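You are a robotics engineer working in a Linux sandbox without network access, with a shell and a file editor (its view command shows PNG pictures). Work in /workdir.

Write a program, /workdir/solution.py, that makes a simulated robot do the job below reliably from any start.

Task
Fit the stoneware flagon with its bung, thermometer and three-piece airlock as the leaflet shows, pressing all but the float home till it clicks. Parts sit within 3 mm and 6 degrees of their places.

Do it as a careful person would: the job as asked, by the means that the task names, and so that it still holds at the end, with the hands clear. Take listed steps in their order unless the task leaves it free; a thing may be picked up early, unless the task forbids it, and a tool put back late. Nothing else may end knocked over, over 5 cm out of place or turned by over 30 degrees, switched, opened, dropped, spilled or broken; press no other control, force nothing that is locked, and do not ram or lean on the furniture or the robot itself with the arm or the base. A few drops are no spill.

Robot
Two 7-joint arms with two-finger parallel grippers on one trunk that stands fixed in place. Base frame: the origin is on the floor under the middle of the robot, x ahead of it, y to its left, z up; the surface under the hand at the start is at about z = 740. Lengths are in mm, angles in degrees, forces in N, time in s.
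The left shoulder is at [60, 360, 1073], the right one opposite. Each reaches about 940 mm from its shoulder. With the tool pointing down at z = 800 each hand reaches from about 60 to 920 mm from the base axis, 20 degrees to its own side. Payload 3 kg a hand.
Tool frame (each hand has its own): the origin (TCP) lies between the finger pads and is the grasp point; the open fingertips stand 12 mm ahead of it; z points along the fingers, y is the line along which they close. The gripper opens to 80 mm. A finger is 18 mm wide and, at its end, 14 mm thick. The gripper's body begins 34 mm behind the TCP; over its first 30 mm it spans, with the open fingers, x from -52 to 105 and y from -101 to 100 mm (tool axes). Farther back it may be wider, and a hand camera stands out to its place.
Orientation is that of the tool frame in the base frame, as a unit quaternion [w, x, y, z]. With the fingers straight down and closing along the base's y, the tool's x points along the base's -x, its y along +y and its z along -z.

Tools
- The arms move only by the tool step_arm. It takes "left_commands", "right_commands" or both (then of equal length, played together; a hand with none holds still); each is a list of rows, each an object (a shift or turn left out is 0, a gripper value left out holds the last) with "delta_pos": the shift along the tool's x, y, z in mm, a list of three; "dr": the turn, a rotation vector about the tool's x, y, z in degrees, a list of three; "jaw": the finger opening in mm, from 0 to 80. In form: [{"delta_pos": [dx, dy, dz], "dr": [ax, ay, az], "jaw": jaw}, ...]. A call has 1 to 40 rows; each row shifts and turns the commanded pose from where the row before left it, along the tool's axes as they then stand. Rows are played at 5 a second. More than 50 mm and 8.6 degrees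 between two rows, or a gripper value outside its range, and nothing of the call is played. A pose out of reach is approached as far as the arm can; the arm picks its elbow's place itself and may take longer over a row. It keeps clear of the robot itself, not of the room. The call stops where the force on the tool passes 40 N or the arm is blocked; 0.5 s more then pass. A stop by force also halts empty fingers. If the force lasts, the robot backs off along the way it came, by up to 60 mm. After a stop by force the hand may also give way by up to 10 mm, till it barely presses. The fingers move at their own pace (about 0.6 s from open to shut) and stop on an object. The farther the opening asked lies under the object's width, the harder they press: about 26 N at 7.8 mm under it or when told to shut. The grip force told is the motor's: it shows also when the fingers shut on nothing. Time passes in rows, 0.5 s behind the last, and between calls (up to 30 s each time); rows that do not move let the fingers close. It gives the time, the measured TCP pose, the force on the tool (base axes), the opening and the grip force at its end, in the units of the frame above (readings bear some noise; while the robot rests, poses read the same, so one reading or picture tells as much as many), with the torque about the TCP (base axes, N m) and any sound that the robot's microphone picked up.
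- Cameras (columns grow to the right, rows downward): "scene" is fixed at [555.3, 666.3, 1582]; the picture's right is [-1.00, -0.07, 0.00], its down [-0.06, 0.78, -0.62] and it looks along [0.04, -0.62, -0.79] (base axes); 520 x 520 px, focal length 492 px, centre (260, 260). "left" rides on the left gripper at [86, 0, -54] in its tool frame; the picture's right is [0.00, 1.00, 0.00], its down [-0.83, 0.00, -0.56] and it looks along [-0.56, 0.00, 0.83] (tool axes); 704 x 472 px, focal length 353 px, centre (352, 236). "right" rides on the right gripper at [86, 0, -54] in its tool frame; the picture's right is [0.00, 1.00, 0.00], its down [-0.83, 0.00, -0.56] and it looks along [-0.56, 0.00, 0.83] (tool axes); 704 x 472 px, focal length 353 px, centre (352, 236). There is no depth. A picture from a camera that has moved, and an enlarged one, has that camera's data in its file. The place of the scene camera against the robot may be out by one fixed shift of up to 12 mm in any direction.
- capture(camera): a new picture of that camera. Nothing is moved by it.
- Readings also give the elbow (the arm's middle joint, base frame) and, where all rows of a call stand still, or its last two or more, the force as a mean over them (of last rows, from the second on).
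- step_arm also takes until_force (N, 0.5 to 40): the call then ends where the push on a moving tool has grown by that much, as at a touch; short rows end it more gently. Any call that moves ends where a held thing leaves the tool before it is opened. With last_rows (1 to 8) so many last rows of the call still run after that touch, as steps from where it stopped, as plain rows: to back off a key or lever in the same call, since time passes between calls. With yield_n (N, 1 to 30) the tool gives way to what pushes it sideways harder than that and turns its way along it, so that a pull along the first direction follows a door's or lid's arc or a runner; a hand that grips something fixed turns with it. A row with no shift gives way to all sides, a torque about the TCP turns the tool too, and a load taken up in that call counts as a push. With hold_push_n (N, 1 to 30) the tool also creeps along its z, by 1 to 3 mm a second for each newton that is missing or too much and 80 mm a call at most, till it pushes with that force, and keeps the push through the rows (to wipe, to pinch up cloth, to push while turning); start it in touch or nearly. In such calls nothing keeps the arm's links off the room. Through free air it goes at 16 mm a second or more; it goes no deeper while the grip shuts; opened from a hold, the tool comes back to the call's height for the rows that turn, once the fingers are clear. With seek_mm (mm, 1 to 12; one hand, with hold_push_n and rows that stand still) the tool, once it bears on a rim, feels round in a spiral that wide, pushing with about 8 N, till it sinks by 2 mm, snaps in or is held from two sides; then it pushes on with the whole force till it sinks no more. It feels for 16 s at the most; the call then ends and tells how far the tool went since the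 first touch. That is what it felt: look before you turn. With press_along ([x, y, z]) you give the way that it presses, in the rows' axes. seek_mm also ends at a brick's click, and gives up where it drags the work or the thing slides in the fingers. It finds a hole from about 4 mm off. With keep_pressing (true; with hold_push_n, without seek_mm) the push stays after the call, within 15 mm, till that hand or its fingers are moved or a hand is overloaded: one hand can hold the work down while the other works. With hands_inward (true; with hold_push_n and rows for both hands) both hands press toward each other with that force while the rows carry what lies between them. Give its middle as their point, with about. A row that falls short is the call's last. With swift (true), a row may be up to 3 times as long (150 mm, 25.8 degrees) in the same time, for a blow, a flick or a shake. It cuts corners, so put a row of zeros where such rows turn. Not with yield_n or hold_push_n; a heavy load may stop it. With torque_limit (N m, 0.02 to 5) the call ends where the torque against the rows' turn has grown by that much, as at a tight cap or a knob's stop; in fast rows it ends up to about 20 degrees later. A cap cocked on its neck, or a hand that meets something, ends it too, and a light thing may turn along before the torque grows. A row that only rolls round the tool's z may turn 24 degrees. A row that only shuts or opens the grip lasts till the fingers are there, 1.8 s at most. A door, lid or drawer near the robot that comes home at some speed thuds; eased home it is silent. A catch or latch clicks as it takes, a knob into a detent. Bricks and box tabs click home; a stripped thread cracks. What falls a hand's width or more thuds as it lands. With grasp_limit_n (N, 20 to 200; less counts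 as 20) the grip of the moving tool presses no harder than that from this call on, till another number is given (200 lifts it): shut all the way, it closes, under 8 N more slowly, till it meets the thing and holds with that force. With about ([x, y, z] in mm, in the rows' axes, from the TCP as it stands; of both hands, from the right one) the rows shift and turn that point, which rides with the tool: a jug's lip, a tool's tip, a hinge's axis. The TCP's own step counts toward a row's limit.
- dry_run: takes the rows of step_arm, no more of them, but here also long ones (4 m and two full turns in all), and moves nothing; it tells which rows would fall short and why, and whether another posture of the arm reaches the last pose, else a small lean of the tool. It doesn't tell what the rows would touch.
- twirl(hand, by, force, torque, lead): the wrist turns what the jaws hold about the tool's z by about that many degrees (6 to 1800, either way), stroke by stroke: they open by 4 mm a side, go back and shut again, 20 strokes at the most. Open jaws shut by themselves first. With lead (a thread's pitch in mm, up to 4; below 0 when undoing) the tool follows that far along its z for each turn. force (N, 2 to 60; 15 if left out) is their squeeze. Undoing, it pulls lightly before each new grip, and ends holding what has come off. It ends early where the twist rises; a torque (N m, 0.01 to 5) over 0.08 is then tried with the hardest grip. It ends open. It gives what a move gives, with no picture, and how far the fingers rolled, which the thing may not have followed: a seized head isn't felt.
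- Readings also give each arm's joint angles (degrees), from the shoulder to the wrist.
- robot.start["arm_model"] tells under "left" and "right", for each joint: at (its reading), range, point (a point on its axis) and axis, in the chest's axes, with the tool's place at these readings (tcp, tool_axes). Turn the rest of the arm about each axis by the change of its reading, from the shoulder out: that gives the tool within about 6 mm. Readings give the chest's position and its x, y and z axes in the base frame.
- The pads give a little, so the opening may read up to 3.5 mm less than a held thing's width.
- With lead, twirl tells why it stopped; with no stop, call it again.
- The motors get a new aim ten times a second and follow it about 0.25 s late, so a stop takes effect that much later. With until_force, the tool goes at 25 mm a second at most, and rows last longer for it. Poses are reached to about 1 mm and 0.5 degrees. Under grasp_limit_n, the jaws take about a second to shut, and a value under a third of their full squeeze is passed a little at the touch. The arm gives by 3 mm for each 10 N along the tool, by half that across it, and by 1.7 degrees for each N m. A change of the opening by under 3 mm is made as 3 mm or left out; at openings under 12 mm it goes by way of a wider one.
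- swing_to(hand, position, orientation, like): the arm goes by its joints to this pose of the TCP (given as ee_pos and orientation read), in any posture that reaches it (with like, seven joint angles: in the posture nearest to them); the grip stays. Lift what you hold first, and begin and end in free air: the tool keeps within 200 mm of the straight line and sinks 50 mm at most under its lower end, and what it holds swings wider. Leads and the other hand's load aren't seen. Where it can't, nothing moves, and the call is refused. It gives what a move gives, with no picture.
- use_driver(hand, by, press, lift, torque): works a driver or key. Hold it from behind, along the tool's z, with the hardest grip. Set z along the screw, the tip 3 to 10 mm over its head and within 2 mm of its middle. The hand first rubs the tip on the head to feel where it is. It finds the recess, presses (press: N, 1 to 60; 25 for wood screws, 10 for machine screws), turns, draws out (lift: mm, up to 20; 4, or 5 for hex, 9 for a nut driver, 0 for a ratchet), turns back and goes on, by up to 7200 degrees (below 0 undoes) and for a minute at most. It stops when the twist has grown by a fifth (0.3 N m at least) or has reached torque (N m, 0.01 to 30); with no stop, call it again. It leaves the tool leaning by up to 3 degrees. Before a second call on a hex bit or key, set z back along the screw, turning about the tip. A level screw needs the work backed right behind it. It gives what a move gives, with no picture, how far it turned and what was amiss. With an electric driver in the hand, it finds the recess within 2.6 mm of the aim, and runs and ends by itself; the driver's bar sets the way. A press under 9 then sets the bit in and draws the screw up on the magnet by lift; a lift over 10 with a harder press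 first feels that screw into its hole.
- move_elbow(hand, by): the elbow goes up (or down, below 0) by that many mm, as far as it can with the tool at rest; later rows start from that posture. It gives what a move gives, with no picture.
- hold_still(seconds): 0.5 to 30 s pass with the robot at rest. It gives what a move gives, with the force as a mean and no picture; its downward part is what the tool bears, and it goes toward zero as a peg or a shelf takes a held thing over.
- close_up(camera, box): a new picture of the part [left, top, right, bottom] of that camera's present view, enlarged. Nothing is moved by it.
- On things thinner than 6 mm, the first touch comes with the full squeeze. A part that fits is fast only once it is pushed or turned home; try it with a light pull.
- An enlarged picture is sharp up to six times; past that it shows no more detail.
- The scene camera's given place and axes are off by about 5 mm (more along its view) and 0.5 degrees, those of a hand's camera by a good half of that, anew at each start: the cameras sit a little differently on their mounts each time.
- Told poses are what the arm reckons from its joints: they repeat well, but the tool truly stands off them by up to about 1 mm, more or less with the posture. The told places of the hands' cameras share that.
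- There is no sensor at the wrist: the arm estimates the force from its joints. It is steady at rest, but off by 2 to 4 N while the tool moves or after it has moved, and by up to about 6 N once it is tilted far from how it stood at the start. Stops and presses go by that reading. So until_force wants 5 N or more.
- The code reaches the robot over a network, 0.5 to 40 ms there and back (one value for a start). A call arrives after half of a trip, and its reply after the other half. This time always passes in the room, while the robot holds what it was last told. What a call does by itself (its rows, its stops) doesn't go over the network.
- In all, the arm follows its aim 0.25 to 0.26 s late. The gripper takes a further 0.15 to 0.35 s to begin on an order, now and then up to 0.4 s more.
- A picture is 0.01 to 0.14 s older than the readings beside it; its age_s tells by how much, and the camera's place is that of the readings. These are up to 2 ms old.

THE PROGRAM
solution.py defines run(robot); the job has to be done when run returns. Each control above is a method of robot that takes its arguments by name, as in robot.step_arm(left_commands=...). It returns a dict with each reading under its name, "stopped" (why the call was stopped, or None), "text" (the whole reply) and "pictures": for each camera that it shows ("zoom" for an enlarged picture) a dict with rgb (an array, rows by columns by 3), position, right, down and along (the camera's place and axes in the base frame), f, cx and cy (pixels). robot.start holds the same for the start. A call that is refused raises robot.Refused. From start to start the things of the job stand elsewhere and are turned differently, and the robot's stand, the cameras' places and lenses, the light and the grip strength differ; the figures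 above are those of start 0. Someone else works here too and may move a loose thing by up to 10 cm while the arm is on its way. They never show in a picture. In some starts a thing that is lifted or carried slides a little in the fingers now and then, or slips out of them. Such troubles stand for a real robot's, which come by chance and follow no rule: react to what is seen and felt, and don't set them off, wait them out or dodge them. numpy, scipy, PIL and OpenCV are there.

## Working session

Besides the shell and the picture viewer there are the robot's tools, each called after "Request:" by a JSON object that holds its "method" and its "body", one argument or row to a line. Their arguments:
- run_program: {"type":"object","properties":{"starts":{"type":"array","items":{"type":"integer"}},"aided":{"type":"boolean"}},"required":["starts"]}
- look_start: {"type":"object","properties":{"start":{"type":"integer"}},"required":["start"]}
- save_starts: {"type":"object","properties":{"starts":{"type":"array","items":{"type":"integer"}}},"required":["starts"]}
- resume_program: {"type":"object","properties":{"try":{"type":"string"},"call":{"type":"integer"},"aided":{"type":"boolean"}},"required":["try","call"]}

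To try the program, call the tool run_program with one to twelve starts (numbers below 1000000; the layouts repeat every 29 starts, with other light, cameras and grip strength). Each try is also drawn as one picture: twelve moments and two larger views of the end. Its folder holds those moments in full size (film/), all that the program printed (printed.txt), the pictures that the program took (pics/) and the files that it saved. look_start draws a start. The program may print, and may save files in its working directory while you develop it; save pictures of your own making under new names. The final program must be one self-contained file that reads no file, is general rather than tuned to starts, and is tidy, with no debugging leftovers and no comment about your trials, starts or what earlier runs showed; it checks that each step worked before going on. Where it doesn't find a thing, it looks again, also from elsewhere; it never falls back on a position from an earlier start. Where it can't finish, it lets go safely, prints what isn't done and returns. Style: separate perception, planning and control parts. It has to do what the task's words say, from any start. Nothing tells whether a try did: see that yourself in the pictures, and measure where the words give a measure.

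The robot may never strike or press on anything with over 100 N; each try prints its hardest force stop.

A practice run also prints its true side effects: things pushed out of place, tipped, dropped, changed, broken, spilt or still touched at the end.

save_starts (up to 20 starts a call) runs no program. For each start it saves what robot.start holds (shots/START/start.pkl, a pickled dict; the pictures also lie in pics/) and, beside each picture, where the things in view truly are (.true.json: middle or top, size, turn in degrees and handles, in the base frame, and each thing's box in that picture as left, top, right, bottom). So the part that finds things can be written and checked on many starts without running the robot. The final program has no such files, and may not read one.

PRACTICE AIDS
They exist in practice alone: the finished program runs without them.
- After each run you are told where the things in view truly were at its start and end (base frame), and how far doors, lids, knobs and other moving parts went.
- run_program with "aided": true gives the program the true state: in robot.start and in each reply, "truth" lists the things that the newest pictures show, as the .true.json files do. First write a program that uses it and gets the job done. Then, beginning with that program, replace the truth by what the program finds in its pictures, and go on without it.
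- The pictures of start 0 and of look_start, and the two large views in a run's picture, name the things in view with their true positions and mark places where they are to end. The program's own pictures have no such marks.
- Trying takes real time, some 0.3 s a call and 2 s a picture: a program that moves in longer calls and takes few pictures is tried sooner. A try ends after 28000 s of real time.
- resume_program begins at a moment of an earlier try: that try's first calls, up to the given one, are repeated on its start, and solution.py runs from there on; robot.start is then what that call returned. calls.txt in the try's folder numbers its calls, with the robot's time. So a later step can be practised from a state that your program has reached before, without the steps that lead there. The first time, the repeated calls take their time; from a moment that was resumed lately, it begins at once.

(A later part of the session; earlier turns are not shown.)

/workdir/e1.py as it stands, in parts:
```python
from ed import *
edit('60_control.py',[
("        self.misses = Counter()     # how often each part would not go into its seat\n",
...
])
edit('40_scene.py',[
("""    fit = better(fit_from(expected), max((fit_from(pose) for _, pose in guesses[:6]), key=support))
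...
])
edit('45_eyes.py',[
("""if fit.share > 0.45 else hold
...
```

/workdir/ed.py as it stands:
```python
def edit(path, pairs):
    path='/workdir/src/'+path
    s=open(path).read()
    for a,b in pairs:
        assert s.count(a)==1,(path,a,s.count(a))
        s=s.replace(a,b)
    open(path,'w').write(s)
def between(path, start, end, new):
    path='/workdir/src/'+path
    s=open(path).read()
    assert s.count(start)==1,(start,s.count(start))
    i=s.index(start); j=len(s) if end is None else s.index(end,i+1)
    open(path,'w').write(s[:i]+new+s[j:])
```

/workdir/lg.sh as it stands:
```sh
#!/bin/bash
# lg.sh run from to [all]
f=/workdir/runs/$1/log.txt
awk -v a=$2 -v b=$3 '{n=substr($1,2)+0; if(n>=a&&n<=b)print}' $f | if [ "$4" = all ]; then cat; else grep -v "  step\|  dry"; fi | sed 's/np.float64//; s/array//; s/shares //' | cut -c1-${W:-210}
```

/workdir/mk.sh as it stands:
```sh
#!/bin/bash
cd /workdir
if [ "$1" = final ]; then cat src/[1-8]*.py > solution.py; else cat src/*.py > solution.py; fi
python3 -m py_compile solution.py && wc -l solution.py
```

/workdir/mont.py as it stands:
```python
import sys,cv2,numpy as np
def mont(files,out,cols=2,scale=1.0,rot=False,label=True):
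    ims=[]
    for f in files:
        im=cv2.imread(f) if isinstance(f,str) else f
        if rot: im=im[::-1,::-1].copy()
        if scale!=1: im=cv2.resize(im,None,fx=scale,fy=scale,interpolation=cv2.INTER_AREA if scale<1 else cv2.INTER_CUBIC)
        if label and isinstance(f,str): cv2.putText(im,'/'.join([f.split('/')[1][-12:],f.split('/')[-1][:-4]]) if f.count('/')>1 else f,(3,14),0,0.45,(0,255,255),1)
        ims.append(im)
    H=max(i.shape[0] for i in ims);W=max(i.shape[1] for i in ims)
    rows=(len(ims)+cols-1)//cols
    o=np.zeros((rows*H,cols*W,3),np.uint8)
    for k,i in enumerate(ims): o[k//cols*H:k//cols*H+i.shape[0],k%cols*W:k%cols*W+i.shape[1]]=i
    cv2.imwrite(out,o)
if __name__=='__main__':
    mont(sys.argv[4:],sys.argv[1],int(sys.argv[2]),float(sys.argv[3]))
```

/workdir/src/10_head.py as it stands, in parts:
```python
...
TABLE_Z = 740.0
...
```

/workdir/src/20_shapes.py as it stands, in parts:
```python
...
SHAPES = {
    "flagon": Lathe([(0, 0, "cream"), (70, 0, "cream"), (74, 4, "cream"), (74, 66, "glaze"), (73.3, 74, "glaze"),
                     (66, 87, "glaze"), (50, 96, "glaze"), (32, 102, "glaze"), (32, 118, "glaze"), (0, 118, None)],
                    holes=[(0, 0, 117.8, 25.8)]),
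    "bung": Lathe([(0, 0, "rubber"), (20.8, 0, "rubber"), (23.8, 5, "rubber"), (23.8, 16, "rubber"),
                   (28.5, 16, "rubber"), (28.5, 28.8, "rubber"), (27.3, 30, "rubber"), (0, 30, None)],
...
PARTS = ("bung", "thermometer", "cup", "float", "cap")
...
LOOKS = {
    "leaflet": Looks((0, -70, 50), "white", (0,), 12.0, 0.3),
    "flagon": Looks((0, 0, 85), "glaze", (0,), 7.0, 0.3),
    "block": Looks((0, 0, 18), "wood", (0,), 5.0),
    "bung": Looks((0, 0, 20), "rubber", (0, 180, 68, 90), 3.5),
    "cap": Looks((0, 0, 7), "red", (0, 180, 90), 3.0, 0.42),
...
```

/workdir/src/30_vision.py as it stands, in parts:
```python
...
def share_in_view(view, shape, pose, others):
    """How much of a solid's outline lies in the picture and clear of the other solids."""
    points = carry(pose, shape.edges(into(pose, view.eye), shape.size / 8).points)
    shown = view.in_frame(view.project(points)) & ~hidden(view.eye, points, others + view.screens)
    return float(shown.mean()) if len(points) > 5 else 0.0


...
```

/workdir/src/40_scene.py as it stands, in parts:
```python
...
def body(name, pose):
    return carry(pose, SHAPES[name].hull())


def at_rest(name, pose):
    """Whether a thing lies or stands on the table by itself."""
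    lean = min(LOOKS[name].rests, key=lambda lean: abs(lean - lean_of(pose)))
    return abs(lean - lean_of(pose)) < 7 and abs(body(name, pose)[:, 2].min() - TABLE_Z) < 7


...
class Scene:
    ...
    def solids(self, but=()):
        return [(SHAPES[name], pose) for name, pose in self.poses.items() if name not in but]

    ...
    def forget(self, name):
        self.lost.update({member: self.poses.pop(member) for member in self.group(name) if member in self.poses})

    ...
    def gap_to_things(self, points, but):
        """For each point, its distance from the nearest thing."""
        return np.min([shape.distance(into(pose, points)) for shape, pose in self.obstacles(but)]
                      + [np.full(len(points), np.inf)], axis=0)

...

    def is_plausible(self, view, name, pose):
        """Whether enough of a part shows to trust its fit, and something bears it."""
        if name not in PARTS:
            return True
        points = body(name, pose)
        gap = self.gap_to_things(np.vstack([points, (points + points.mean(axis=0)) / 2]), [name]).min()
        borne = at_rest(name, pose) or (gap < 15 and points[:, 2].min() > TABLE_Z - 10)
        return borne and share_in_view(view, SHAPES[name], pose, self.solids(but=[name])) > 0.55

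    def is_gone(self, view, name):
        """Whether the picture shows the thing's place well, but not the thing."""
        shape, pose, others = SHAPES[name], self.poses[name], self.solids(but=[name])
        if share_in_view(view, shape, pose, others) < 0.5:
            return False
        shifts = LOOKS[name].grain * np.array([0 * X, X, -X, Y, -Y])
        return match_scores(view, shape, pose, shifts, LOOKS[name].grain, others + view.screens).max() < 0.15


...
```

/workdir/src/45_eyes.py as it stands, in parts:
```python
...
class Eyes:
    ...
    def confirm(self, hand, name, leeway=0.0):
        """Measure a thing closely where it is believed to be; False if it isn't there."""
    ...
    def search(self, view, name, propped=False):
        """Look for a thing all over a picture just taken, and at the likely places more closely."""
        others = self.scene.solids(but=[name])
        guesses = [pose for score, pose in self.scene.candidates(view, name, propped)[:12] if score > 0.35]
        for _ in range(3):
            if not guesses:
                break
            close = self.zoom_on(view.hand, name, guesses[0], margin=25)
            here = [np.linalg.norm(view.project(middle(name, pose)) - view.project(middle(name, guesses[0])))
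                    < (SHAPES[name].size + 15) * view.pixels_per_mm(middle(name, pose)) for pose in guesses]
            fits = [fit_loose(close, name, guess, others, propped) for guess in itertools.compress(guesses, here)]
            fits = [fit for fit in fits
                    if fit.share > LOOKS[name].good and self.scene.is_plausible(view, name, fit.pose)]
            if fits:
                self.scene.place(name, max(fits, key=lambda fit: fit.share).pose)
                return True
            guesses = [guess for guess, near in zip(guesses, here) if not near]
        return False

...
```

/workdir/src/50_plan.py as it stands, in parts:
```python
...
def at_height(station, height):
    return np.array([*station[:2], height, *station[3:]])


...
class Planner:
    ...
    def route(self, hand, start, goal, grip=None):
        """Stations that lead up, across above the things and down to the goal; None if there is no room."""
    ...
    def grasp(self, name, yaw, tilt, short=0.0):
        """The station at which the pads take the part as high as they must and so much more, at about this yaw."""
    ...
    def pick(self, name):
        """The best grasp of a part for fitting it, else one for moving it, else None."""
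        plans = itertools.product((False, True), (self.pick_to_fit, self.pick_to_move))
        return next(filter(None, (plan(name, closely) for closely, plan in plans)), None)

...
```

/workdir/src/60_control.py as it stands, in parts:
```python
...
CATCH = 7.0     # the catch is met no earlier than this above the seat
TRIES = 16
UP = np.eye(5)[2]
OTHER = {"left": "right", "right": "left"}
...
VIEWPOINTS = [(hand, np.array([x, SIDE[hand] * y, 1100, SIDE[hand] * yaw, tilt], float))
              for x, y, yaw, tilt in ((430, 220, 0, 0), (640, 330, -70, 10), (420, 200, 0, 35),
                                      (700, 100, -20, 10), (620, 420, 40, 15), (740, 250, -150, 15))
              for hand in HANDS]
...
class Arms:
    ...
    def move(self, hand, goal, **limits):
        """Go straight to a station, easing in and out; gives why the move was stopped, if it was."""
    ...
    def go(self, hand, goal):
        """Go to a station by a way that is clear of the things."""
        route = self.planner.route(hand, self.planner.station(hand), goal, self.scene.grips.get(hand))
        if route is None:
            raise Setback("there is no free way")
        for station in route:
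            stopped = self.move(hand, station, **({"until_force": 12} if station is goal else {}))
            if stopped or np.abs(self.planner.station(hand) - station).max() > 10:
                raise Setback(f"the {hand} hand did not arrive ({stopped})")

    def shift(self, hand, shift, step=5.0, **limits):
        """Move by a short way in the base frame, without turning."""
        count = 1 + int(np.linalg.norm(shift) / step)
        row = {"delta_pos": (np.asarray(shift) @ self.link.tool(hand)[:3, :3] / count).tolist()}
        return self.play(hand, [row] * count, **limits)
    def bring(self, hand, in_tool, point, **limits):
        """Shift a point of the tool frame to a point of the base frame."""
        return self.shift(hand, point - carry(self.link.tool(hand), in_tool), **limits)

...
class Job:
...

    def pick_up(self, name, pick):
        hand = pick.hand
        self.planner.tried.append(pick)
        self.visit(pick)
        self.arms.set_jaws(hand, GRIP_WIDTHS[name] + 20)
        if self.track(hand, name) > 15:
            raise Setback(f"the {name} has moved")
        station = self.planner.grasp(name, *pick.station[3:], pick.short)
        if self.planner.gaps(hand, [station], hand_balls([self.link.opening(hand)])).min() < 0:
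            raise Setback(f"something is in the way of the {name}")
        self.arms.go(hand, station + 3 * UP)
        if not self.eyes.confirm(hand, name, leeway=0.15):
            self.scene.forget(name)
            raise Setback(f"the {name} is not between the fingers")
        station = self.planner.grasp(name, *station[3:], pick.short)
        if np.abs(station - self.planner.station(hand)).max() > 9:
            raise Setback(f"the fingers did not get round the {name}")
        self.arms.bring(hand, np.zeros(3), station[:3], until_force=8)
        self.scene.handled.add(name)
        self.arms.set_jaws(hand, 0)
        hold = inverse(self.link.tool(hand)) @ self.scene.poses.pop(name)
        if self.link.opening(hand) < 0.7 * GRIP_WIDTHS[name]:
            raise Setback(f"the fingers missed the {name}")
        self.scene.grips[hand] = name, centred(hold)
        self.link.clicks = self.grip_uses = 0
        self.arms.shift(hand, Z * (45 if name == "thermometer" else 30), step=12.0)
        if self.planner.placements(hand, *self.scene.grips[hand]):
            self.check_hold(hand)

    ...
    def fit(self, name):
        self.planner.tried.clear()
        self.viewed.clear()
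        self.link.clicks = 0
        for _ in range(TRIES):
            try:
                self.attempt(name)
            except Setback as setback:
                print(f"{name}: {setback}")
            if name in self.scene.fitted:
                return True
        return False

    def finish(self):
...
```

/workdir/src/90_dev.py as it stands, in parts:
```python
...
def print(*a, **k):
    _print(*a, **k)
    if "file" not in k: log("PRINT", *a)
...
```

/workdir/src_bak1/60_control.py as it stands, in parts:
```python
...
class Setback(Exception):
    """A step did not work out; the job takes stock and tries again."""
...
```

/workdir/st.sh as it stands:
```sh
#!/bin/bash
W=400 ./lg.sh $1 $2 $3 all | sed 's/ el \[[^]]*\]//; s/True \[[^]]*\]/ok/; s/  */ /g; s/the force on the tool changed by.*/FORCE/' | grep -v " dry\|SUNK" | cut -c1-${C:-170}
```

```bash
cd /workdir; python3 sm.py 034_start41 034_start35 034_start39 034_start46 034_start34 034_start31 | cut -c1-330 | head -70
```

```text
034_start41 ERR-search-cap@16=4 ERR-search-cup@18=4 
  bung@43 fit:l y-45 t0 θ0 place:l y-30 t-0 θ0 +snap h4 seat0.98 
  therm@91 fit:r y60 t-15 θ-15 place:r y60 t-15 θ-15 +snap h4 seat0.76 
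  cup@144 fit:r y197 t0 θ90 place:r y-90 t90 θ90 +snap h4 seat0.73 
  float@202 fit:l y-60 t0 θ0 place:l y-90 t1 θ1 s17 h3 seat0.96 
  cap@243 fit:r y75 t0 θ0 place:r y75 t0 θ0 +thud «the right hand did not arrive (stopped in row 9 (right hand): the held thing left the tool; the commanded pose is now the measured one)» 
  cap@261 place:r y75 t0 θ0 +thud «the cap slipped out of the fingers» 
  cap@263 h0 seat0.0 h0 seat0.23 h0 seat0.09 h0 seat0.0 h0 seat0.0 h0 seat0.0 h0 seat0.13 h0 seat0.12 h0 seat0.0 h0 seat0.0 h0 seat0.0 h0 seat0.09 ERR-search-cap@329=726 fit:r y36 t0 θ79 GONE-cap@337 h0 seat0.0 «the cap is not where it was» 
  cap@338 h0 seat0.0 h0 seat0.23 h0 seat0.08 h0 seat0.0 h0 seat0.0 h0 seat0.0 h0 seat0.13 h0 seat0.12 h0 seat0.0 h0 seat0.0 h0 seat0.0 h0 seat0.13 ERR-search-cap@407=724 pick_to_fit:NONE move:r y36 t15 θ-86 GONE-cap@415 h0 seat0.0 «the cap is not where it was» 
  cap@416 h0 seat0.0 h0 seat0.21 h0 seat0.1 h0 seat0.0 h0 seat0.0 h0 seat0.0 h0 seat0.16 h0 seat0.1 h0 seat0.0 h0 seat0.0 h0 seat0.0 h0 seat0.14 «not found: cap» 
  cap@482 h0 seat0.0 h0 seat0.18 h0 seat0.09 h0 seat0.0 h0 seat0.0 h0 seat0.0 h0 seat0.17 h0 seat0.15 h0 seat0.0 h0 seat0.0 h0 seat0.0 h0 seat0.13 ERR-search-cap@547=727 fit:r y36 t0 θ79 GONE-cap@555 h0 seat0.0 «the cap is not where it was» 
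  cap@556 h0 seat0.0 h0 seat0.18 h0 seat0.09 h0 seat0.0 h0 seat0.0 h0 seat0.0 h0 seat0.16 h0 seat0.11 h0 seat0.0 h0 seat0.0 h0 seat0.0 h0 seat0.12 ERR-search-cap@621=723 fit:r y36 t0 θ79 GONE-cap@630 h0 seat0.0 «the cap is not where it was» 
  cap@631 h0 seat0.0 h0 seat0.24 h0 seat0.09 h0 seat0.0 h0 seat0.0 h0 seat0.0 h0 seat0.2 h0 seat0.12 h0 seat0.0 h0 seat0.0 h0 seat0.0 h0 seat0.16 ERR-search-cap@697=725 fit:r y36 t0 θ79 GONE-cap@705 h0 seat0.0 «the cap is not where it was» 
  cap@706 h0 seat0.0 h0 seat0.24 h0 seat0.09 h0 seat0.0 h0 seat0.0 h0 seat0.0 h0 seat0.18 h0 seat0.12 h0 seat0.0 h0 seat0.0 h0 seat0.0 h0 seat0.16 ERR-search-cap@775=728 fit:r y36 t0 θ79 GONE-cap@783 h0 seat0.0 «the cap is not where it was» 
  cap@784 h0 seat0.0 h0 seat0.23 h0 seat0.1 h0 seat0.0 h0 seat0.0 h0 seat0.0 h0 seat0.16 h0 seat0.13 h0 seat0.0 h0 seat0.0 h0 seat0.0 h0 seat0.16 ERR-search-cap@853=725 pick_to_fit:NONE move:r y36 t15 θ-86 GONE-cap@861 h0 seat0.0 «the cap is not where it was» 
  cap@862 h0 seat0.0 h0 seat0.23 h0 seat0.08 h0 seat0.0 h0 seat0.0 h0 seat0.0 h0 seat0.16 h0 seat0.09 h0 seat0.0 h0 seat0.0 h0 seat0.0 h0 seat0.17 «not found: cap» 
  cap@931 h0 seat0.0 h0 seat0.19 h0 seat0.07 h0 seat0.0 h0 seat0.0 h0 seat0.0 h0 seat0.14 h0 seat0.12 h0 seat0.0 h0 seat0.0 h0 seat0.0 h0 seat0.17 ERR-search-cap@996=728 fit:r y36 t0 θ79 GONE-cap@1005 h0 seat0.0 «the cap is not where it was» 
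  cap@1006 h0 seat0.0 h0 seat0.23 h0 seat0.09 h0 seat0.0 h0 seat0.0 h0 seat0.0 h0 seat0.15 h0 seat0.13 h0 seat0.0 h0 seat0.0 h0 seat0.0 h0 seat0.16 ERR-search-cap@1073=730 fit:r y36 t0 θ79 GONE-cap@1081 h0 seat0.0 «the cap is not where it was» 
  cap@1082 h0 seat0.0 h0 seat0.19 h0 seat0.09 h0 seat0.0 h0 seat0.0 h0 seat0.0 h0 seat0.16 h0 seat0.14 h0 seat0.0 h0 seat0.0 h0 seat0.0 h0 seat0.16 ERR-search-cap@1148=725 pick_to_fit:NONE move:r y36 t15 θ-86 GONE-cap@1156 h0 seat0.0 «the cap is not where it was» 
  cap@1157 h0 seat0.0 h0 seat0.21 h0 seat0.1 h0 seat0.0 h0 seat0.0 h0 seat0.0 h0 seat0.17 h0 seat0.13 h0 seat0.0 h0 seat0.0 h0 seat0.0 h0 seat0.14 ERR-search-cap@1224=725 fit:r y36 t-28 θ51 GONE-cap@1233 h0 seat0.29 «the cap is not where it was» 
  cap@1234 h0 seat0.0 h0 seat0.23 h0 seat0.09 h0 seat0.0 h0 seat0.0 h0 seat0.0 h0 seat0.17 h0 seat0.12 h0 seat0.0 h0 seat0.0 h0 seat0.0 h0 seat0.18 «not found: cap» «cap»
034_start35 
  bung@40 fit:l y0 t0 θ0 «the left hand did not arrive (stopped in row 5 (left hand): the force on the tool changed by as much as was asked; the commanded pose now lies on the row's line, as far along as the tool got)» 
  bung@51 fit:l y45 t0 θ0 GONE-bung@58 «the bung has moved» 
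  bung@60 fit:l y0 t0 θ0 place:l y-60 t0 θ0 +snap h4 seat0.9 
  therm@104 fit:r y75 t-15 θ-13 place:r y75 t-13 θ-13 +snap h4 seat0.88 
  cup@151 fit:r y-17 t30 θ-61 place:r y0 t-60 θ-60 +snap h4 seat0.65 
  float@203 fit:l y-15 t0 θ0 place:l y0 t2 θ2 s17 h3 seat0.92 
  cap@241 fit:r y45 t0 θ0 place:r y15 t0 θ0 +snap h4 seat0.96 «All parts are fitted.»
034_start39 ERR-search-float@21=735 ERR-search-cup@34=29 
  bung@39 fit:r y-30 t-15 θ-15 GONE-cup@45 «the right hand did not arrive (stopped in row 5 (right hand): the force on the tool changed by as much as was asked; the commanded pose now lies on the row's line, as far along as the tool got)» 
  bung@51 fit:r y75 t15 θ15 place:r y75 t15 θ15 no-flagon@76 place:r y75 t15 θ15 +snap h5 seat1.0 
  therm@110 fit:r y15 t-15 θ-16 place:r y60 t-16 θ-16 +snap h4 seat0.81 
  cup@160 ERR-search-cup@172=29 fit:r y-6 t0 θ90 place:r y-120 t90 θ90 +snap h4 seat0.72 
  float@224 fit:l y0 t30 θ-60 GONE-float@234 «the float is not where it was» 
  float@236 fit:r y15 t0 θ0 place:r y15 t2 θ2 s17 h3 seat0.91 
  cap@279 fit:l y0 t0 θ0 place:l y0 t0 θ0 +snap h4 seat0.98 «All parts are fitted.»
034_start46 ERR-search-float@20=5 
  bung@32 fit:l y-15 t0 θ0 «the left hand did not arrive (stopped in row 5 (left hand): the force on the tool changed by as much as was asked; the commanded pose now lies on the row's line, as far along as the tool got)» 
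  bung@41 fit:l y-60 t0 θ0 GONE-bung@48 «the bung has moved» 
  bung@50 fit:l y-30 t0 θ0 place:l y-60 t0 θ0 +snap h4 seat0.99 
  therm@95 fit:r y45 t0 θ0 place:r y45 t0 θ0 +snap h4 seat0.73 
  cup@145 fit:r y55 t45 θ-45 place:r y90 t-45 θ-45 +snap h4 seat0.69 
  float@194 fit:r y75 t0 θ0 place:r y90 t1 θ1 s17 h3 seat0.94 
  cap@231 fit:r y45 t0 θ0 place:r y90 t0 θ0 +snap h4 seat0.97 «All parts are fitted.»
034_start34 
  bung@39 fit:l y-45 t0 θ0 place:l y-15 t-0 θ0 +snap h4 seat0.98 
  therm@88 fit:r y45 t0 θ0 «the thermometer slipped out of the fingers» 
  therm@102 h0 seat0.15 fit:l y-45 t-15 θ-9 place:l y-45 t-11 θ-11 +snap h4 seat0.76 
  cup@164 fit:r y129 t30 θ-60 place:r y90 t-60 θ-60 +snap h4 seat0.74 
  float@210 fit:l y-90 t-15 θ-15 place:l y-90 t-14 θ-14 s17 h3 seat0.99 
  cap@246 fit:r y75 t-15 θ-15 place:r y75 t-15 θ-15 +snap h4 seat0.99 «All parts are fitted.»
034_start31 
  bung@29 fit:l y-30 t0 θ0 place:l y-15 t-0 θ0 SLID@51(0,4,1°) place:l y-15 t0 θ1 +snap h5 seat0.97 
  therm@81 fit:r y45 t0 θ1 place:r y45 t1 θ1 +snap h4 seat0.85 
  cup@131 pick_to_fit:NONE move:r y52 t-15 θ-105 place_held:NONE set_down:r y89 t-15 θ-105 +thud «the cup slipped out of the fingers» 
  cup@151 h0 seat0.08 fit:r y-95 t45 θ-45 place:r y0 t-45 θ-45 +snap h4 seat0.67 
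  float@220 fit:l y15 t0 θ0 place:l y30 t1 θ1 s17 h3 seat0.86 
  cap@256 fit:l y15 t15 θ15 no-cap@268 «the cap is not between the fingers» 
  cap@268 fit:l y15 t0 θ0 place:l y15 t0 θ0 SLID@295(0,3,-0°) +snap h4 seat0.95 «All parts are fitted.»
```

View /workdir/runs/034_start41/film.png

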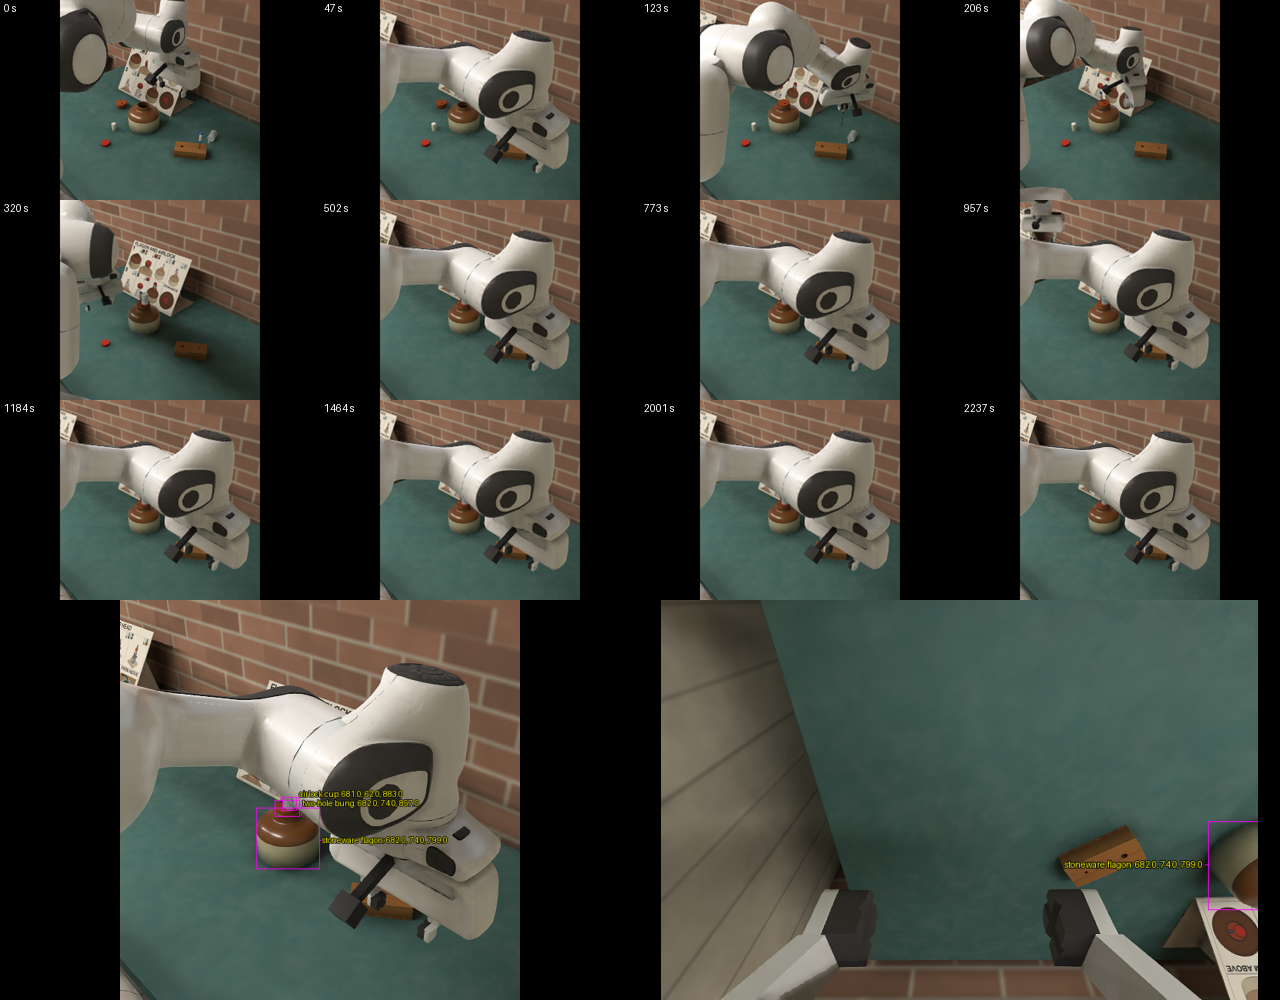

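```bash
cd /workdir; C=200 ./st.sh 034_start41 250 264; ./lg.sh 034_start41 325 338 | cut -c1-220;  python3 mont.py v/a.png 2 0.8 runs/034_start41/o0329_cap.jpg runs/034_start39/o0021_float.jpg; for r in 35:46:52 39:44:52 46:36:42; do IFS=: read s a b <<< $r; echo $s; C=200 ./st.sh 034_start$s $a $b; done
```

```text
[250 t326] step r 3 [465.3 91.7 883.2] F [-0.4 -0.4 -1.1] w 58.0 J [ 30 26 18 115 -12 41 -19] 
[252 t326] confirm cap ok n 513 [469.1 91.8 746.6] ERR [ 0.1 0.8 -0.4] tilt 0.0/0 
[253 t327] step r 2 [468.9 92.1 883.4] F [-0.2 0.2 -2.3] w 58.0 J [ 30 26 18 114 -12 42 -19] 
[254 t333] step r 6 [468.9 91.9 756. ] F [0. 0.2 0.3] w 58.0 J [ 34 41 13 111 -18 30 -16] 
[255 t333] confirm cap ok n 515 [469.2 91.6 746.7] ERR [ 0.2 0.6 -0.3] tilt 0.0/0 
[256 t334] step r 1 [468.7 92.1 754.2] F [-0.1 0.7 -0.1] w 58.0 J [ 34 41 13 111 -18 29 -16] 
[257 t335] step r 3 [468.7 91.9 754. ] F [-0.1 0.7 -0.1] w 36.7 J [ 34 42 13 111 -18 29 -16] 
[258 t336] step r 3 [468.6 91.5 783.4] F [-0.3 -0.5 -1. ] w 37.5 J [ 33 38 15 112 -16 32 -17] 
[259 t336] measure_hold cap ok n 480 [469.1 91.1 776.1] ERR [1.1 0.1 0.1] tilt 0.3/0 pad [-0.3 0.5 10.8] tip [ 0.2 -0.6 13.8] tilt 0.2 roll 0.2
[260 t336] PLAN place_held ('right',) ((5.4), 'right', ([680.2, 62.2, 926.3, 75. , 0.2]), 'theta', 0, 'short', 0.0) 0.9s
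[261 t339] step r 9 [468.4 91.2 951. ] F [-0.7 0.5 -2.4] w 26.7 J [ 28 19 21 113 -8 49 -22] ['heard: thud', 'stopped in row 9 (right hand): the held thing left the tool; the commanded pose is now the 
[261 t339] PRINT cap: the right hand did not arrive (stopped in row 9 (right hand): the held thing left the tool; the commanded pose is now the measured one)
[261 t339] ATTEMPT cap
[262 t339] PLAN place_held ('right',) ((5.4), 'right', ([680.2, 62.2, 926.3, 75. , 0.2]), 'theta', 0, 'short', 0.0) 0.2s
[263 t343] step r 13 [ 688.5 95.3 1070. ] F [-0.5 0.1 -1.1] w 0.0 J [ 32 58 14 28 -12 94 -36] ['heard: thud']
[263 t343] PRINT cap: the cap slipped out of the fingers
[263 t343] ATTEMPT cap
[264 t348] step r 23 [ 383.7 -469.7 1099.3] F [ 0.7 1.4 -0.4] w 0.0 J [ 0 -41 -16 150 -11 69 -9] 
[328 t457] find_at_seat cap False [0.09, 0.09, 0.05] n 515 [679.2  59.8 917. ] ERR [620.2 264.8 852. ] tilt 0.5/90 off seat [-1.4 -2.  -2. ]
[329 t457] SLOW search ('cap', True) 8
[329 t457] search cap True [0.51, 0.11, 0.06, 0.08, 0.21, 0.52, 0.1, 0.27, 0.09, 0.19] n 211 [ 698.3 -260.2  790.9] ERR [639.3 -55.2 725.9] tilt 78.9/90 
[332 t471] PLAN pick_to_fit ('cap', False) ((3.9), 'right', ([ 693.9, -263.4,  795. ,   36. ,    0. ]), 'theta', 79, 'short', 0) 0.9s
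[335 t477]   move_elbow r [ 16  26  -8 105   4  50 -30]
[337 t479] GONE cap ERR [639.3 -55.2 725.9] tilt 78.9/90
[337 t479] forget cap
[338 t479] find_at_seat cap False [0.0, 0.0, 0.0] n 0 [680.7  61.8 919. ] ERR [621.7 266.8 854. ] tilt 0.0/90 off seat [0. 0. 0.]
[338 t479] PRINT cap: the cap is not where it was
[338 t479] ATTEMPT cap
35
[46 t58] move_elbow l [ 6 37 2 92 -2 51 9]
[47 t59] step l 3 [748.4 268.4 891.8] F [ 0.5 -1. -0.2] w 76.9 J [ 6 37 2 92 -2 51 9] 
[49 t59] confirm bung ok n 246 [747.5 267.7 755.1] ERR [0.5 0.7 0.1] tilt 0.0/0 
[50 t60] step l 2 [747.7 267.3 885.2] F [-0.6 -0.4 0.8] w 76.9 J [ 6 37 3 92 -2 50 9] 
[51 t65] step l 5 [748. 267.2 782.2] F [ 0.5 -1.7 4.2] w 76.9 J [ 6 48 2 90 -3 41 9] ["stopped in row 5 (left hand): FORCE
[51 t65] PRINT bung: the left hand did not arrive (stopped in row 5 (left hand): FORCE
[51 t65] ATTEMPT bung
[52 t67] step l 5 [747.7 269. 883.7] F [-0.9 -1.3 -0.6] w 76.9 J [ 5 38 3 92 -2 50 8] 
39
[44 t52] step r 3 [621.8 11. 887. ] F [-1.4 -0.4 -1.8] w 77.0 J [ 20 33 18 102 -34 44 89] 
[45 t52] GONE cup ERR [ 1.8 -0.6 -0. ] tilt 90.1/90
[45 t52] forget cup
[48 t52] SLOW search ('cup',) 8
[48 t52] search cup False [0.13, 0.06, 0.21, 0.09, 0.07, 0.02, 0.28, 0.27, 0.06, 0.09] n 32 [ 559.5 -145.4 755.9] ERR [-145.5 261.6 -0.1] tilt 90.4/90 
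[49 t52] confirm bung ok n 301 [655.9 -10.2 755.1] ERR [ 0.9 -0.2 0.1] tilt 0.0/0 
[50 t56] step r 3 [655.3 -9.9 887. ] F [-1.6 -0.6 -2.1] w 77.0 J [ 18 36 17 98 -34 45 85] 
[51 t61] step r 5 [655.4 -8.8 792.9] F [-0.9 2.8 -2.4] w 77.0 J [ 20 46 14 96 -39 38 90] ["stopped in row 5 (right hand): FORCE
[51 t61] PRINT bung: the right hand did not arrive (stopped in row 5 (right hand): FORCE
[51 t61] ATTEMPT bung
[52 t63] step r 5 [654.5 -10.1 886. ] F [-0.3 0.9 -1.4] w 77.0 J [ 18 36 17 99 -34 44 85] 
46
[36 t42] move_elbow l [ 16 32 6 101 -4 48 8]
[37 t43] step l 3 [680.3 129.4 889.6] F [-3.9 1.8 2.7] w 77.0 J [ 16 32 6 101 -4 48 8] 
[39 t43] confirm bung ok n 246 [678.4 128.3 755. ] ERR [1.4 0.3 0. ] tilt 0.0/0 
[40 t44] step l 2 [678.9 129.1 885.5] F [-2.2 0.1 2.7] w 77.0 J [ 15 32 6 102 -4 46 8] 
[41 t50] step l 5 [678.5 127.4 781.4] F [-2. 0.1 4.4] w 76.9 J [ 17 43 4 100 -6 37 9] ["stopped in row 5 (left hand): FORCE
[41 t50] PRINT bung: the left hand did not arrive (stopped in row 5 (left hand): FORCE
[41 t50] ATTEMPT bung
[42 t51] step l 5 [678.3 128.9 884.1] F [-0.7 0.6 1.2] w 77.0 J [ 15 32 6 102 -4 46 8] 
```

View /workdir/v/a.png

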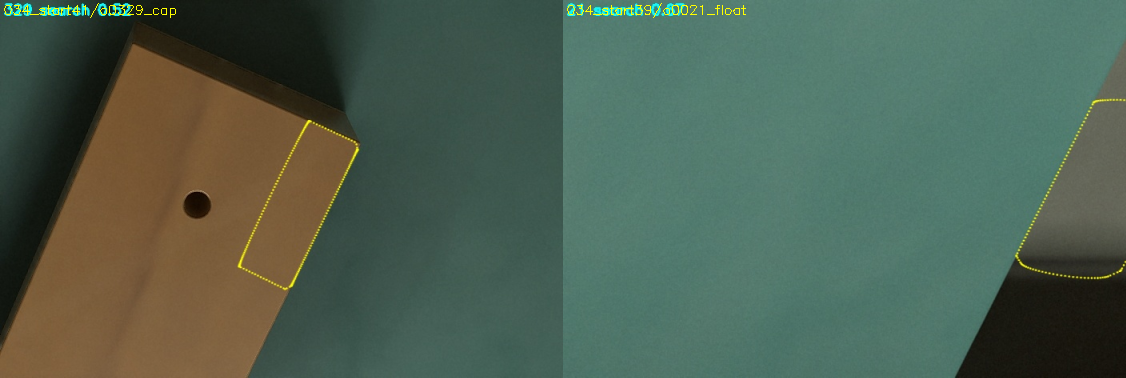

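```bash
cd /workdir; python3 - <<'EOF'
from ed import *
edit('60_control.py',[
("""            raise Setback("there is no free way")
        for station in route:
            stopped = self.move(hand, station, **({"until_force": 12} if station is goal else {}))
            if stopped or np.abs(self.planner.station(hand) - station).max() > 10:
                raise Setback(f"the {hand} hand did not arrive ({stopped})")
""","""            raise Setback("there is no free way")
        self.follow(hand, route)

    def follow(self, hand, route):
        \"\"\"Go through the stations, and to the last one gently.\"\"\"
        for station in route:
            stopped = self.move(hand, station, **({"until_force": 12} if station is route[-1] else {}))
            if stopped or np.abs(self.planner.station(hand) - station).max() > 10:
                raise Setback(f"the {hand} hand did not arrive ({stopped})")
"""),
("""    def pick_up(self, name, pick):
        hand = pick.hand
""","""    def aim(self, name, pick, leeway=0.15):
        \"\"\"Look at the part from where the hand is, and give the station at which to grip it.\"\"\"
        if not self.eyes.confirm(pick.hand, name, leeway):
            self.scene.forget(name)
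            raise Setback(f"the {name} is no longer under the fingers")
        station = self.planner.grasp(name, *pick.station[3:], pick.short)
        if np.abs(station - self.planner.station(pick.hand))[[0, 1, 3]].max() > 9:
            raise Setback(f"the {name} has moved")
        return station

    def pick_up(self, name, pick):
        hand = pick.hand
"""),
("""        self.arms.go(hand, station + 3 * UP)
        if not self.eyes.confirm(hand, name, leeway=0.15):
            self.scene.forget(name)
            raise Setback(f"the {name} is not between the fingers")
        station = self.planner.grasp(name, *station[3:], pick.short)
        if np.abs(station - self.planner.station(hand)).max() > 9:
            raise Setback(f"the fingers did not get round the {name}")
        self.arms.bring(hand, np.zeros(3), station[:3], until_force=8)
""","""        self.arms.go(hand, at_height(station, body(name, self.scene.poses[name])[:, 2].max() + 28))
        self.arms.follow(hand, [self.aim(name, pick) + 3 * UP])
        self.arms.bring(hand, np.zeros(3), self.aim(name, pick)[:3], until_force=8)
"""),
("    def aim(self, name, pick, leeway=0.15):","    def aim(self, name, pick):"),
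("confirm(pick.hand, name, leeway):","confirm(pick.hand, name, leeway=0.15):"),
("""            if name in self.scene.fitted:
                return True
        return False
""","""            if name in self.scene.fitted or self.viewed.total() >= ROUNDS * len(VIEWPOINTS):
                break
        return name in self.scene.fitted
"""),
("TRIES = 16\n","TRIES = 16      # for each step of the leaflet\nROUNDS = 4      # of all the viewpoints, before a lost thing is given up\n"),
])
between('40_scene.py','    def is_plausible(','    def is_gone(','''    def is_plausible(self, view, name, fit):
        """Whether enough of a thing shows to trust its fit, and something bears it."""
        if name not in PARTS:
            return fit.share > LOOKS[name].good
        points = body(name, fit.pose)
        good = LOOKS[name].good if at_rest(name, fit.pose) else 0.58
        gap = self.gap_to_things(np.vstack([points, (points + points.mean(axis=0)) / 2]), [name]).min()
        borne = at_rest(name, fit.pose) or (gap < 15 and points[:, 2].min() > TABLE_Z - 10)
        shown = share_in_view(view, SHAPES[name], fit.pose, self.solids(but=[name]))
        return borne and shown > 0.55 and fit.share * min(1, shown + 0.1) > good

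''')
edit('45_eyes.py',[("""            fits = [fit for fit in fits
                    if fit.share > LOOKS[name].good and self.scene.is_plausible(view, name, fit.pose)]
""","""            fits = [fit for fit in fits if self.scene.is_plausible(view, name, fit)]
""")])
EOF
./mk.sh; grep -h "search .* True" runs/03[134]_*/log.txt | python3 -c "
import sys,re,collections
import numpy as np
D=collections.defaultdict(list)
for l in sys.stdin:
    n=l.split('search ')[1].split()[0]; s=max(map(float,re.search(r'shares \[(.*?)\]',l)[1].split(',')))
    m=re.search(r'ERR \[(.*?)\]',l); e=np.abs(np.array(m[1].split(),float)).max() if m else 0
    D[n,e>40].append(s)
for k,v in sorted(D.items()): print(k,len(v),np.round(np.percentile(v,[0,5,25,50]),2))
"
```

```text
2117 solution.pyTraceback (most recent call last):
  File "<string>", line 6, in <module>
    n=l.split('search ')[1].split()[0]; s=max(map(float,re.search(r'shares \[(.*?)\]',l)[1].split(',')))
                                                        ~~~~~~~~~~~~~~~~~~~~~~~~~~~~~~~~^^^
TypeError: 'NoneType' object is not subscriptable
```

Request:
{"method": "run_program", "body": {
  "starts": [35,39],
  "aided": true
}}

```text
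start 35: the program ran to its end; ended at 451 s after 355 calls; force stops 0; side effects: none; picture: runs/035_start35/film.png
truly, at the start (base frame, mm): stoneware flagon middle [567.0, 175.0, 799.0], turned 150.0 degrees; airlock float middle [660.0, -37.0, 759.0], turned 81.0 degrees; two-hole bung middle [747.0, 267.0, 755.0], turned 58.0 degrees; thermometer middle [649.0, -295.0, 800.0], turned -111.0 degrees; airlock cup middle [560.0, -68.0, 756.0], turned -106.0 degrees; airlock cap middle [690.0, -147.0, 747.0], turned -159.0 degrees; oak block middle [661.0, -261.0, 758.0], turned -111.0 degrees
truly, at the end (base frame, mm): stoneware flagon middle [567.0, 175.0, 799.0], turned 150.0 degrees; airlock float middle [557.0, 174.0, 900.0], turned 96.0 degrees; two-hole bung middle [567.0, 175.0, 857.0], turned 2.0 degrees; thermometer middle [584.0, 176.0, 863.0], turned -116.0 degrees; airlock cup middle [555.0, 175.0, 883.0], turned -158.0 degrees; airlock cap middle [555.0, 175.0, 919.0], turned 118.0 degrees
thermometer: the thermometer slipped out of the fingers
cap: the right hand did not arrive (stopped in row 7 (right hand): the held thing left the tool; the commanded pose is now the measured one)
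cap: the cap slipped out of the fingers
All parts are fitted.

start 39: the program ran to its end; ended at 343 s after 287 calls; force stops 0; side effects: none; picture: runs/035_start39/film.png
truly, at the start (base frame, mm): stoneware flagon middle [695.0, -138.0, 799.0], turned 92.0 degrees; airlock float middle [804.0, -133.0, 759.0], turned -80.0 degrees; two-hole bung middle [655.0, -10.0, 755.0], turned 16.0 degrees; thermometer middle [863.0, -282.0, 800.0], turned -61.0 degrees; airlock cup middle [705.0, -407.0, 756.0], turned 84.0 degrees; airlock cap middle [667.0, 249.0, 747.0], turned 114.0 degrees; leaflet middle [979.0, 241.0, 873.0], turned -80.0 degrees
truly, at the end (base frame, mm): stoneware flagon middle [694.0, -137.0, 799.0], turned 92.0 degrees; airlock float middle [696.0, -150.0, 900.0], turned -102.0 degrees; two-hole bung middle [694.0, -137.0, 857.0], turned 91.0 degrees; thermometer middle [694.0, -120.0, 863.0], turned -33.0 degrees; airlock cup middle [695.0, -149.0, 883.0], turned -74.0 degrees; airlock cap middle [695.0, -149.0, 919.0], turned 114.0 degrees
All parts are fitted.
```

```bash
cd /workdir; python3 sm.py '035_*' | cut -c1-260; grep -h "\] search .* True" runs/03[1345]_*/log.txt | python3 -c "
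import sys,re,collections
import numpy as np
D=collections.defaultdict(list)
for l in sys.stdin:
    n=l.split('search ')[1].split()[0]; s=max(map(float,re.search(r'shares \[(.*?)\]',l)[1].split(',')))
    m=re.search(r'ERR \[(.*?)\]',l); e=np.abs(np.array(m[1].split(),float)).max() if m else 0
    D[n,bool(e>40)].append(s)
for k,v in sorted(D.items()): print(k,len(v),np.round(np.percentile(v,[0,5,25,50]),2))
"; grep -h "confirm" runs/035_*/log.txt | grep -v flagon | awk '{print $1,$4,$5,$7,$8}' | tr '\n' ';' | cut -c1-2500
```

```text
035_start35 
  bung@42 fit:l y0 t0 θ0 place:l y-60 t-0 θ0 +snap h4 seat0.92 
  therm@90 fit:r y75 t-15 θ-13 «the thermometer slipped out of the fingers» 
  therm@106 h0 seat0.07 fit:r y30 t0 θ-5 place:r y30 t-6 θ-6 +snap h4 seat0.84 
  cup@170 fit:r y-17 t30 θ-61 place:r y0 t-60 θ-60 +snap h4 seat0.64 
  float@221 fit:l y-15 t0 θ0 place:l y0 t1 θ1 s17 h3 seat0.92 
  cap@261 fit:r y45 t0 θ0 place:r y15 t0 θ0 «the right hand did not arrive (stopped in row 7 (right hand): the held thing left the tool; the commanded pose is now the measured one)» 
  cap@279 place:r y15 t0 θ0 «the cap slipped out of the fingers» 
  cap@281 h0 seat0.11 h0 seat0.0 h0 seat0.07 fit:r y90 t0 θ0 place:r y15 t1 θ1 +snap h4 seat0.95 «All parts are fitted.»
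035_start39 ERR-search-cup@37=29 
  bung@46 fit:r y-30 t-15 θ-15 place:r y45 t-14 θ-15 +snap h4 seat0.95 
  therm@93 fit:r y15 t-15 θ-16 place:r y45 t-16 θ-16 +snap h4 seat0.76 
  cup@139 fit:r y-6 t0 θ90 place:r y-90 t90 θ90 +snap h4 seat0.77 
  float@193 pick_to_fit:NONE pick_to_move:NONE fit:r y-38 t7 θ7 s4 place:r y-60 t8 θ8 s17 h3 seat0.84 
  cap@233 fit:l y-75 t-28 θ-28 place:l y-75 t-28 θ-28 +snap h4 seat0.95 «All parts are fitted.»
('block', False) 24 [0.56 0.57 0.74 0.86]
('bung', False) 27 [0.58 0.78 0.81 0.84]
('cap', False) 35 [0.81 0.83 0.87 0.91]
('cap', True) 11 [0.45 0.46 0.5  0.51]
('cup', False) 27 [0.74 0.74 0.76 0.81]
('flagon', False) 26 [0.36 0.5  0.59 0.62]
('float', False) 27 [0.89 0.92 0.98 0.99]
('float', True) 2 [0.6  0.6  0.62 0.64]
('leaflet', False) 24 [0.34 0.63 0.76 0.84]
('thermometer', False) 33 [0.68 0.68 0.79 0.83]
[50 bung True [1.0] n;[53 bung True [0.91] n;[55 bung True [0.87] n;[97 thermometer True [0.89] n;[101 thermometer True [0.9] n;[103 thermometer True [0.92] n;[125 thermometer True [0.92] n;[129 thermometer True [0.91] n;[131 thermometer True [0.95] n;[179 cup True [0.88, 0.68];[182 cup True [0.98, 0.65];[184 cup True [0.98, 0.64];[231 float True [1.0, 0.9];[233 float True [1.0, 0.79];[235 float True [1.0, 0.75];[269 cap True [0.96, 0.81];[271 cap True [0.98, 0.56];[273 cap True [0.97, 0.68];[313 cap True [0.95, 0.92];[315 cap True [1.0, 0.6];[317 cap True [0.99, 0.62];[53 bung True [0.84] n;[56 bung True [0.85] n;[58 bung True [0.83] n;[100 thermometer True [0.9] n;[104 thermometer True [0.89] n;[106 thermometer True [0.86] n;[147 cup True [0.81, 0.76];[150 cup True [0.7, 0.83];[152 cup True [0.69, 0.81];[204 float True [1.0, 0.98];[207 float True [1.0, 0.8];[209 float True [0.97, 0.75];[241 cap True [0.96, 0.88];[245 cap True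 [0.96, 0.83];[247 cap True [0.92] n;
```

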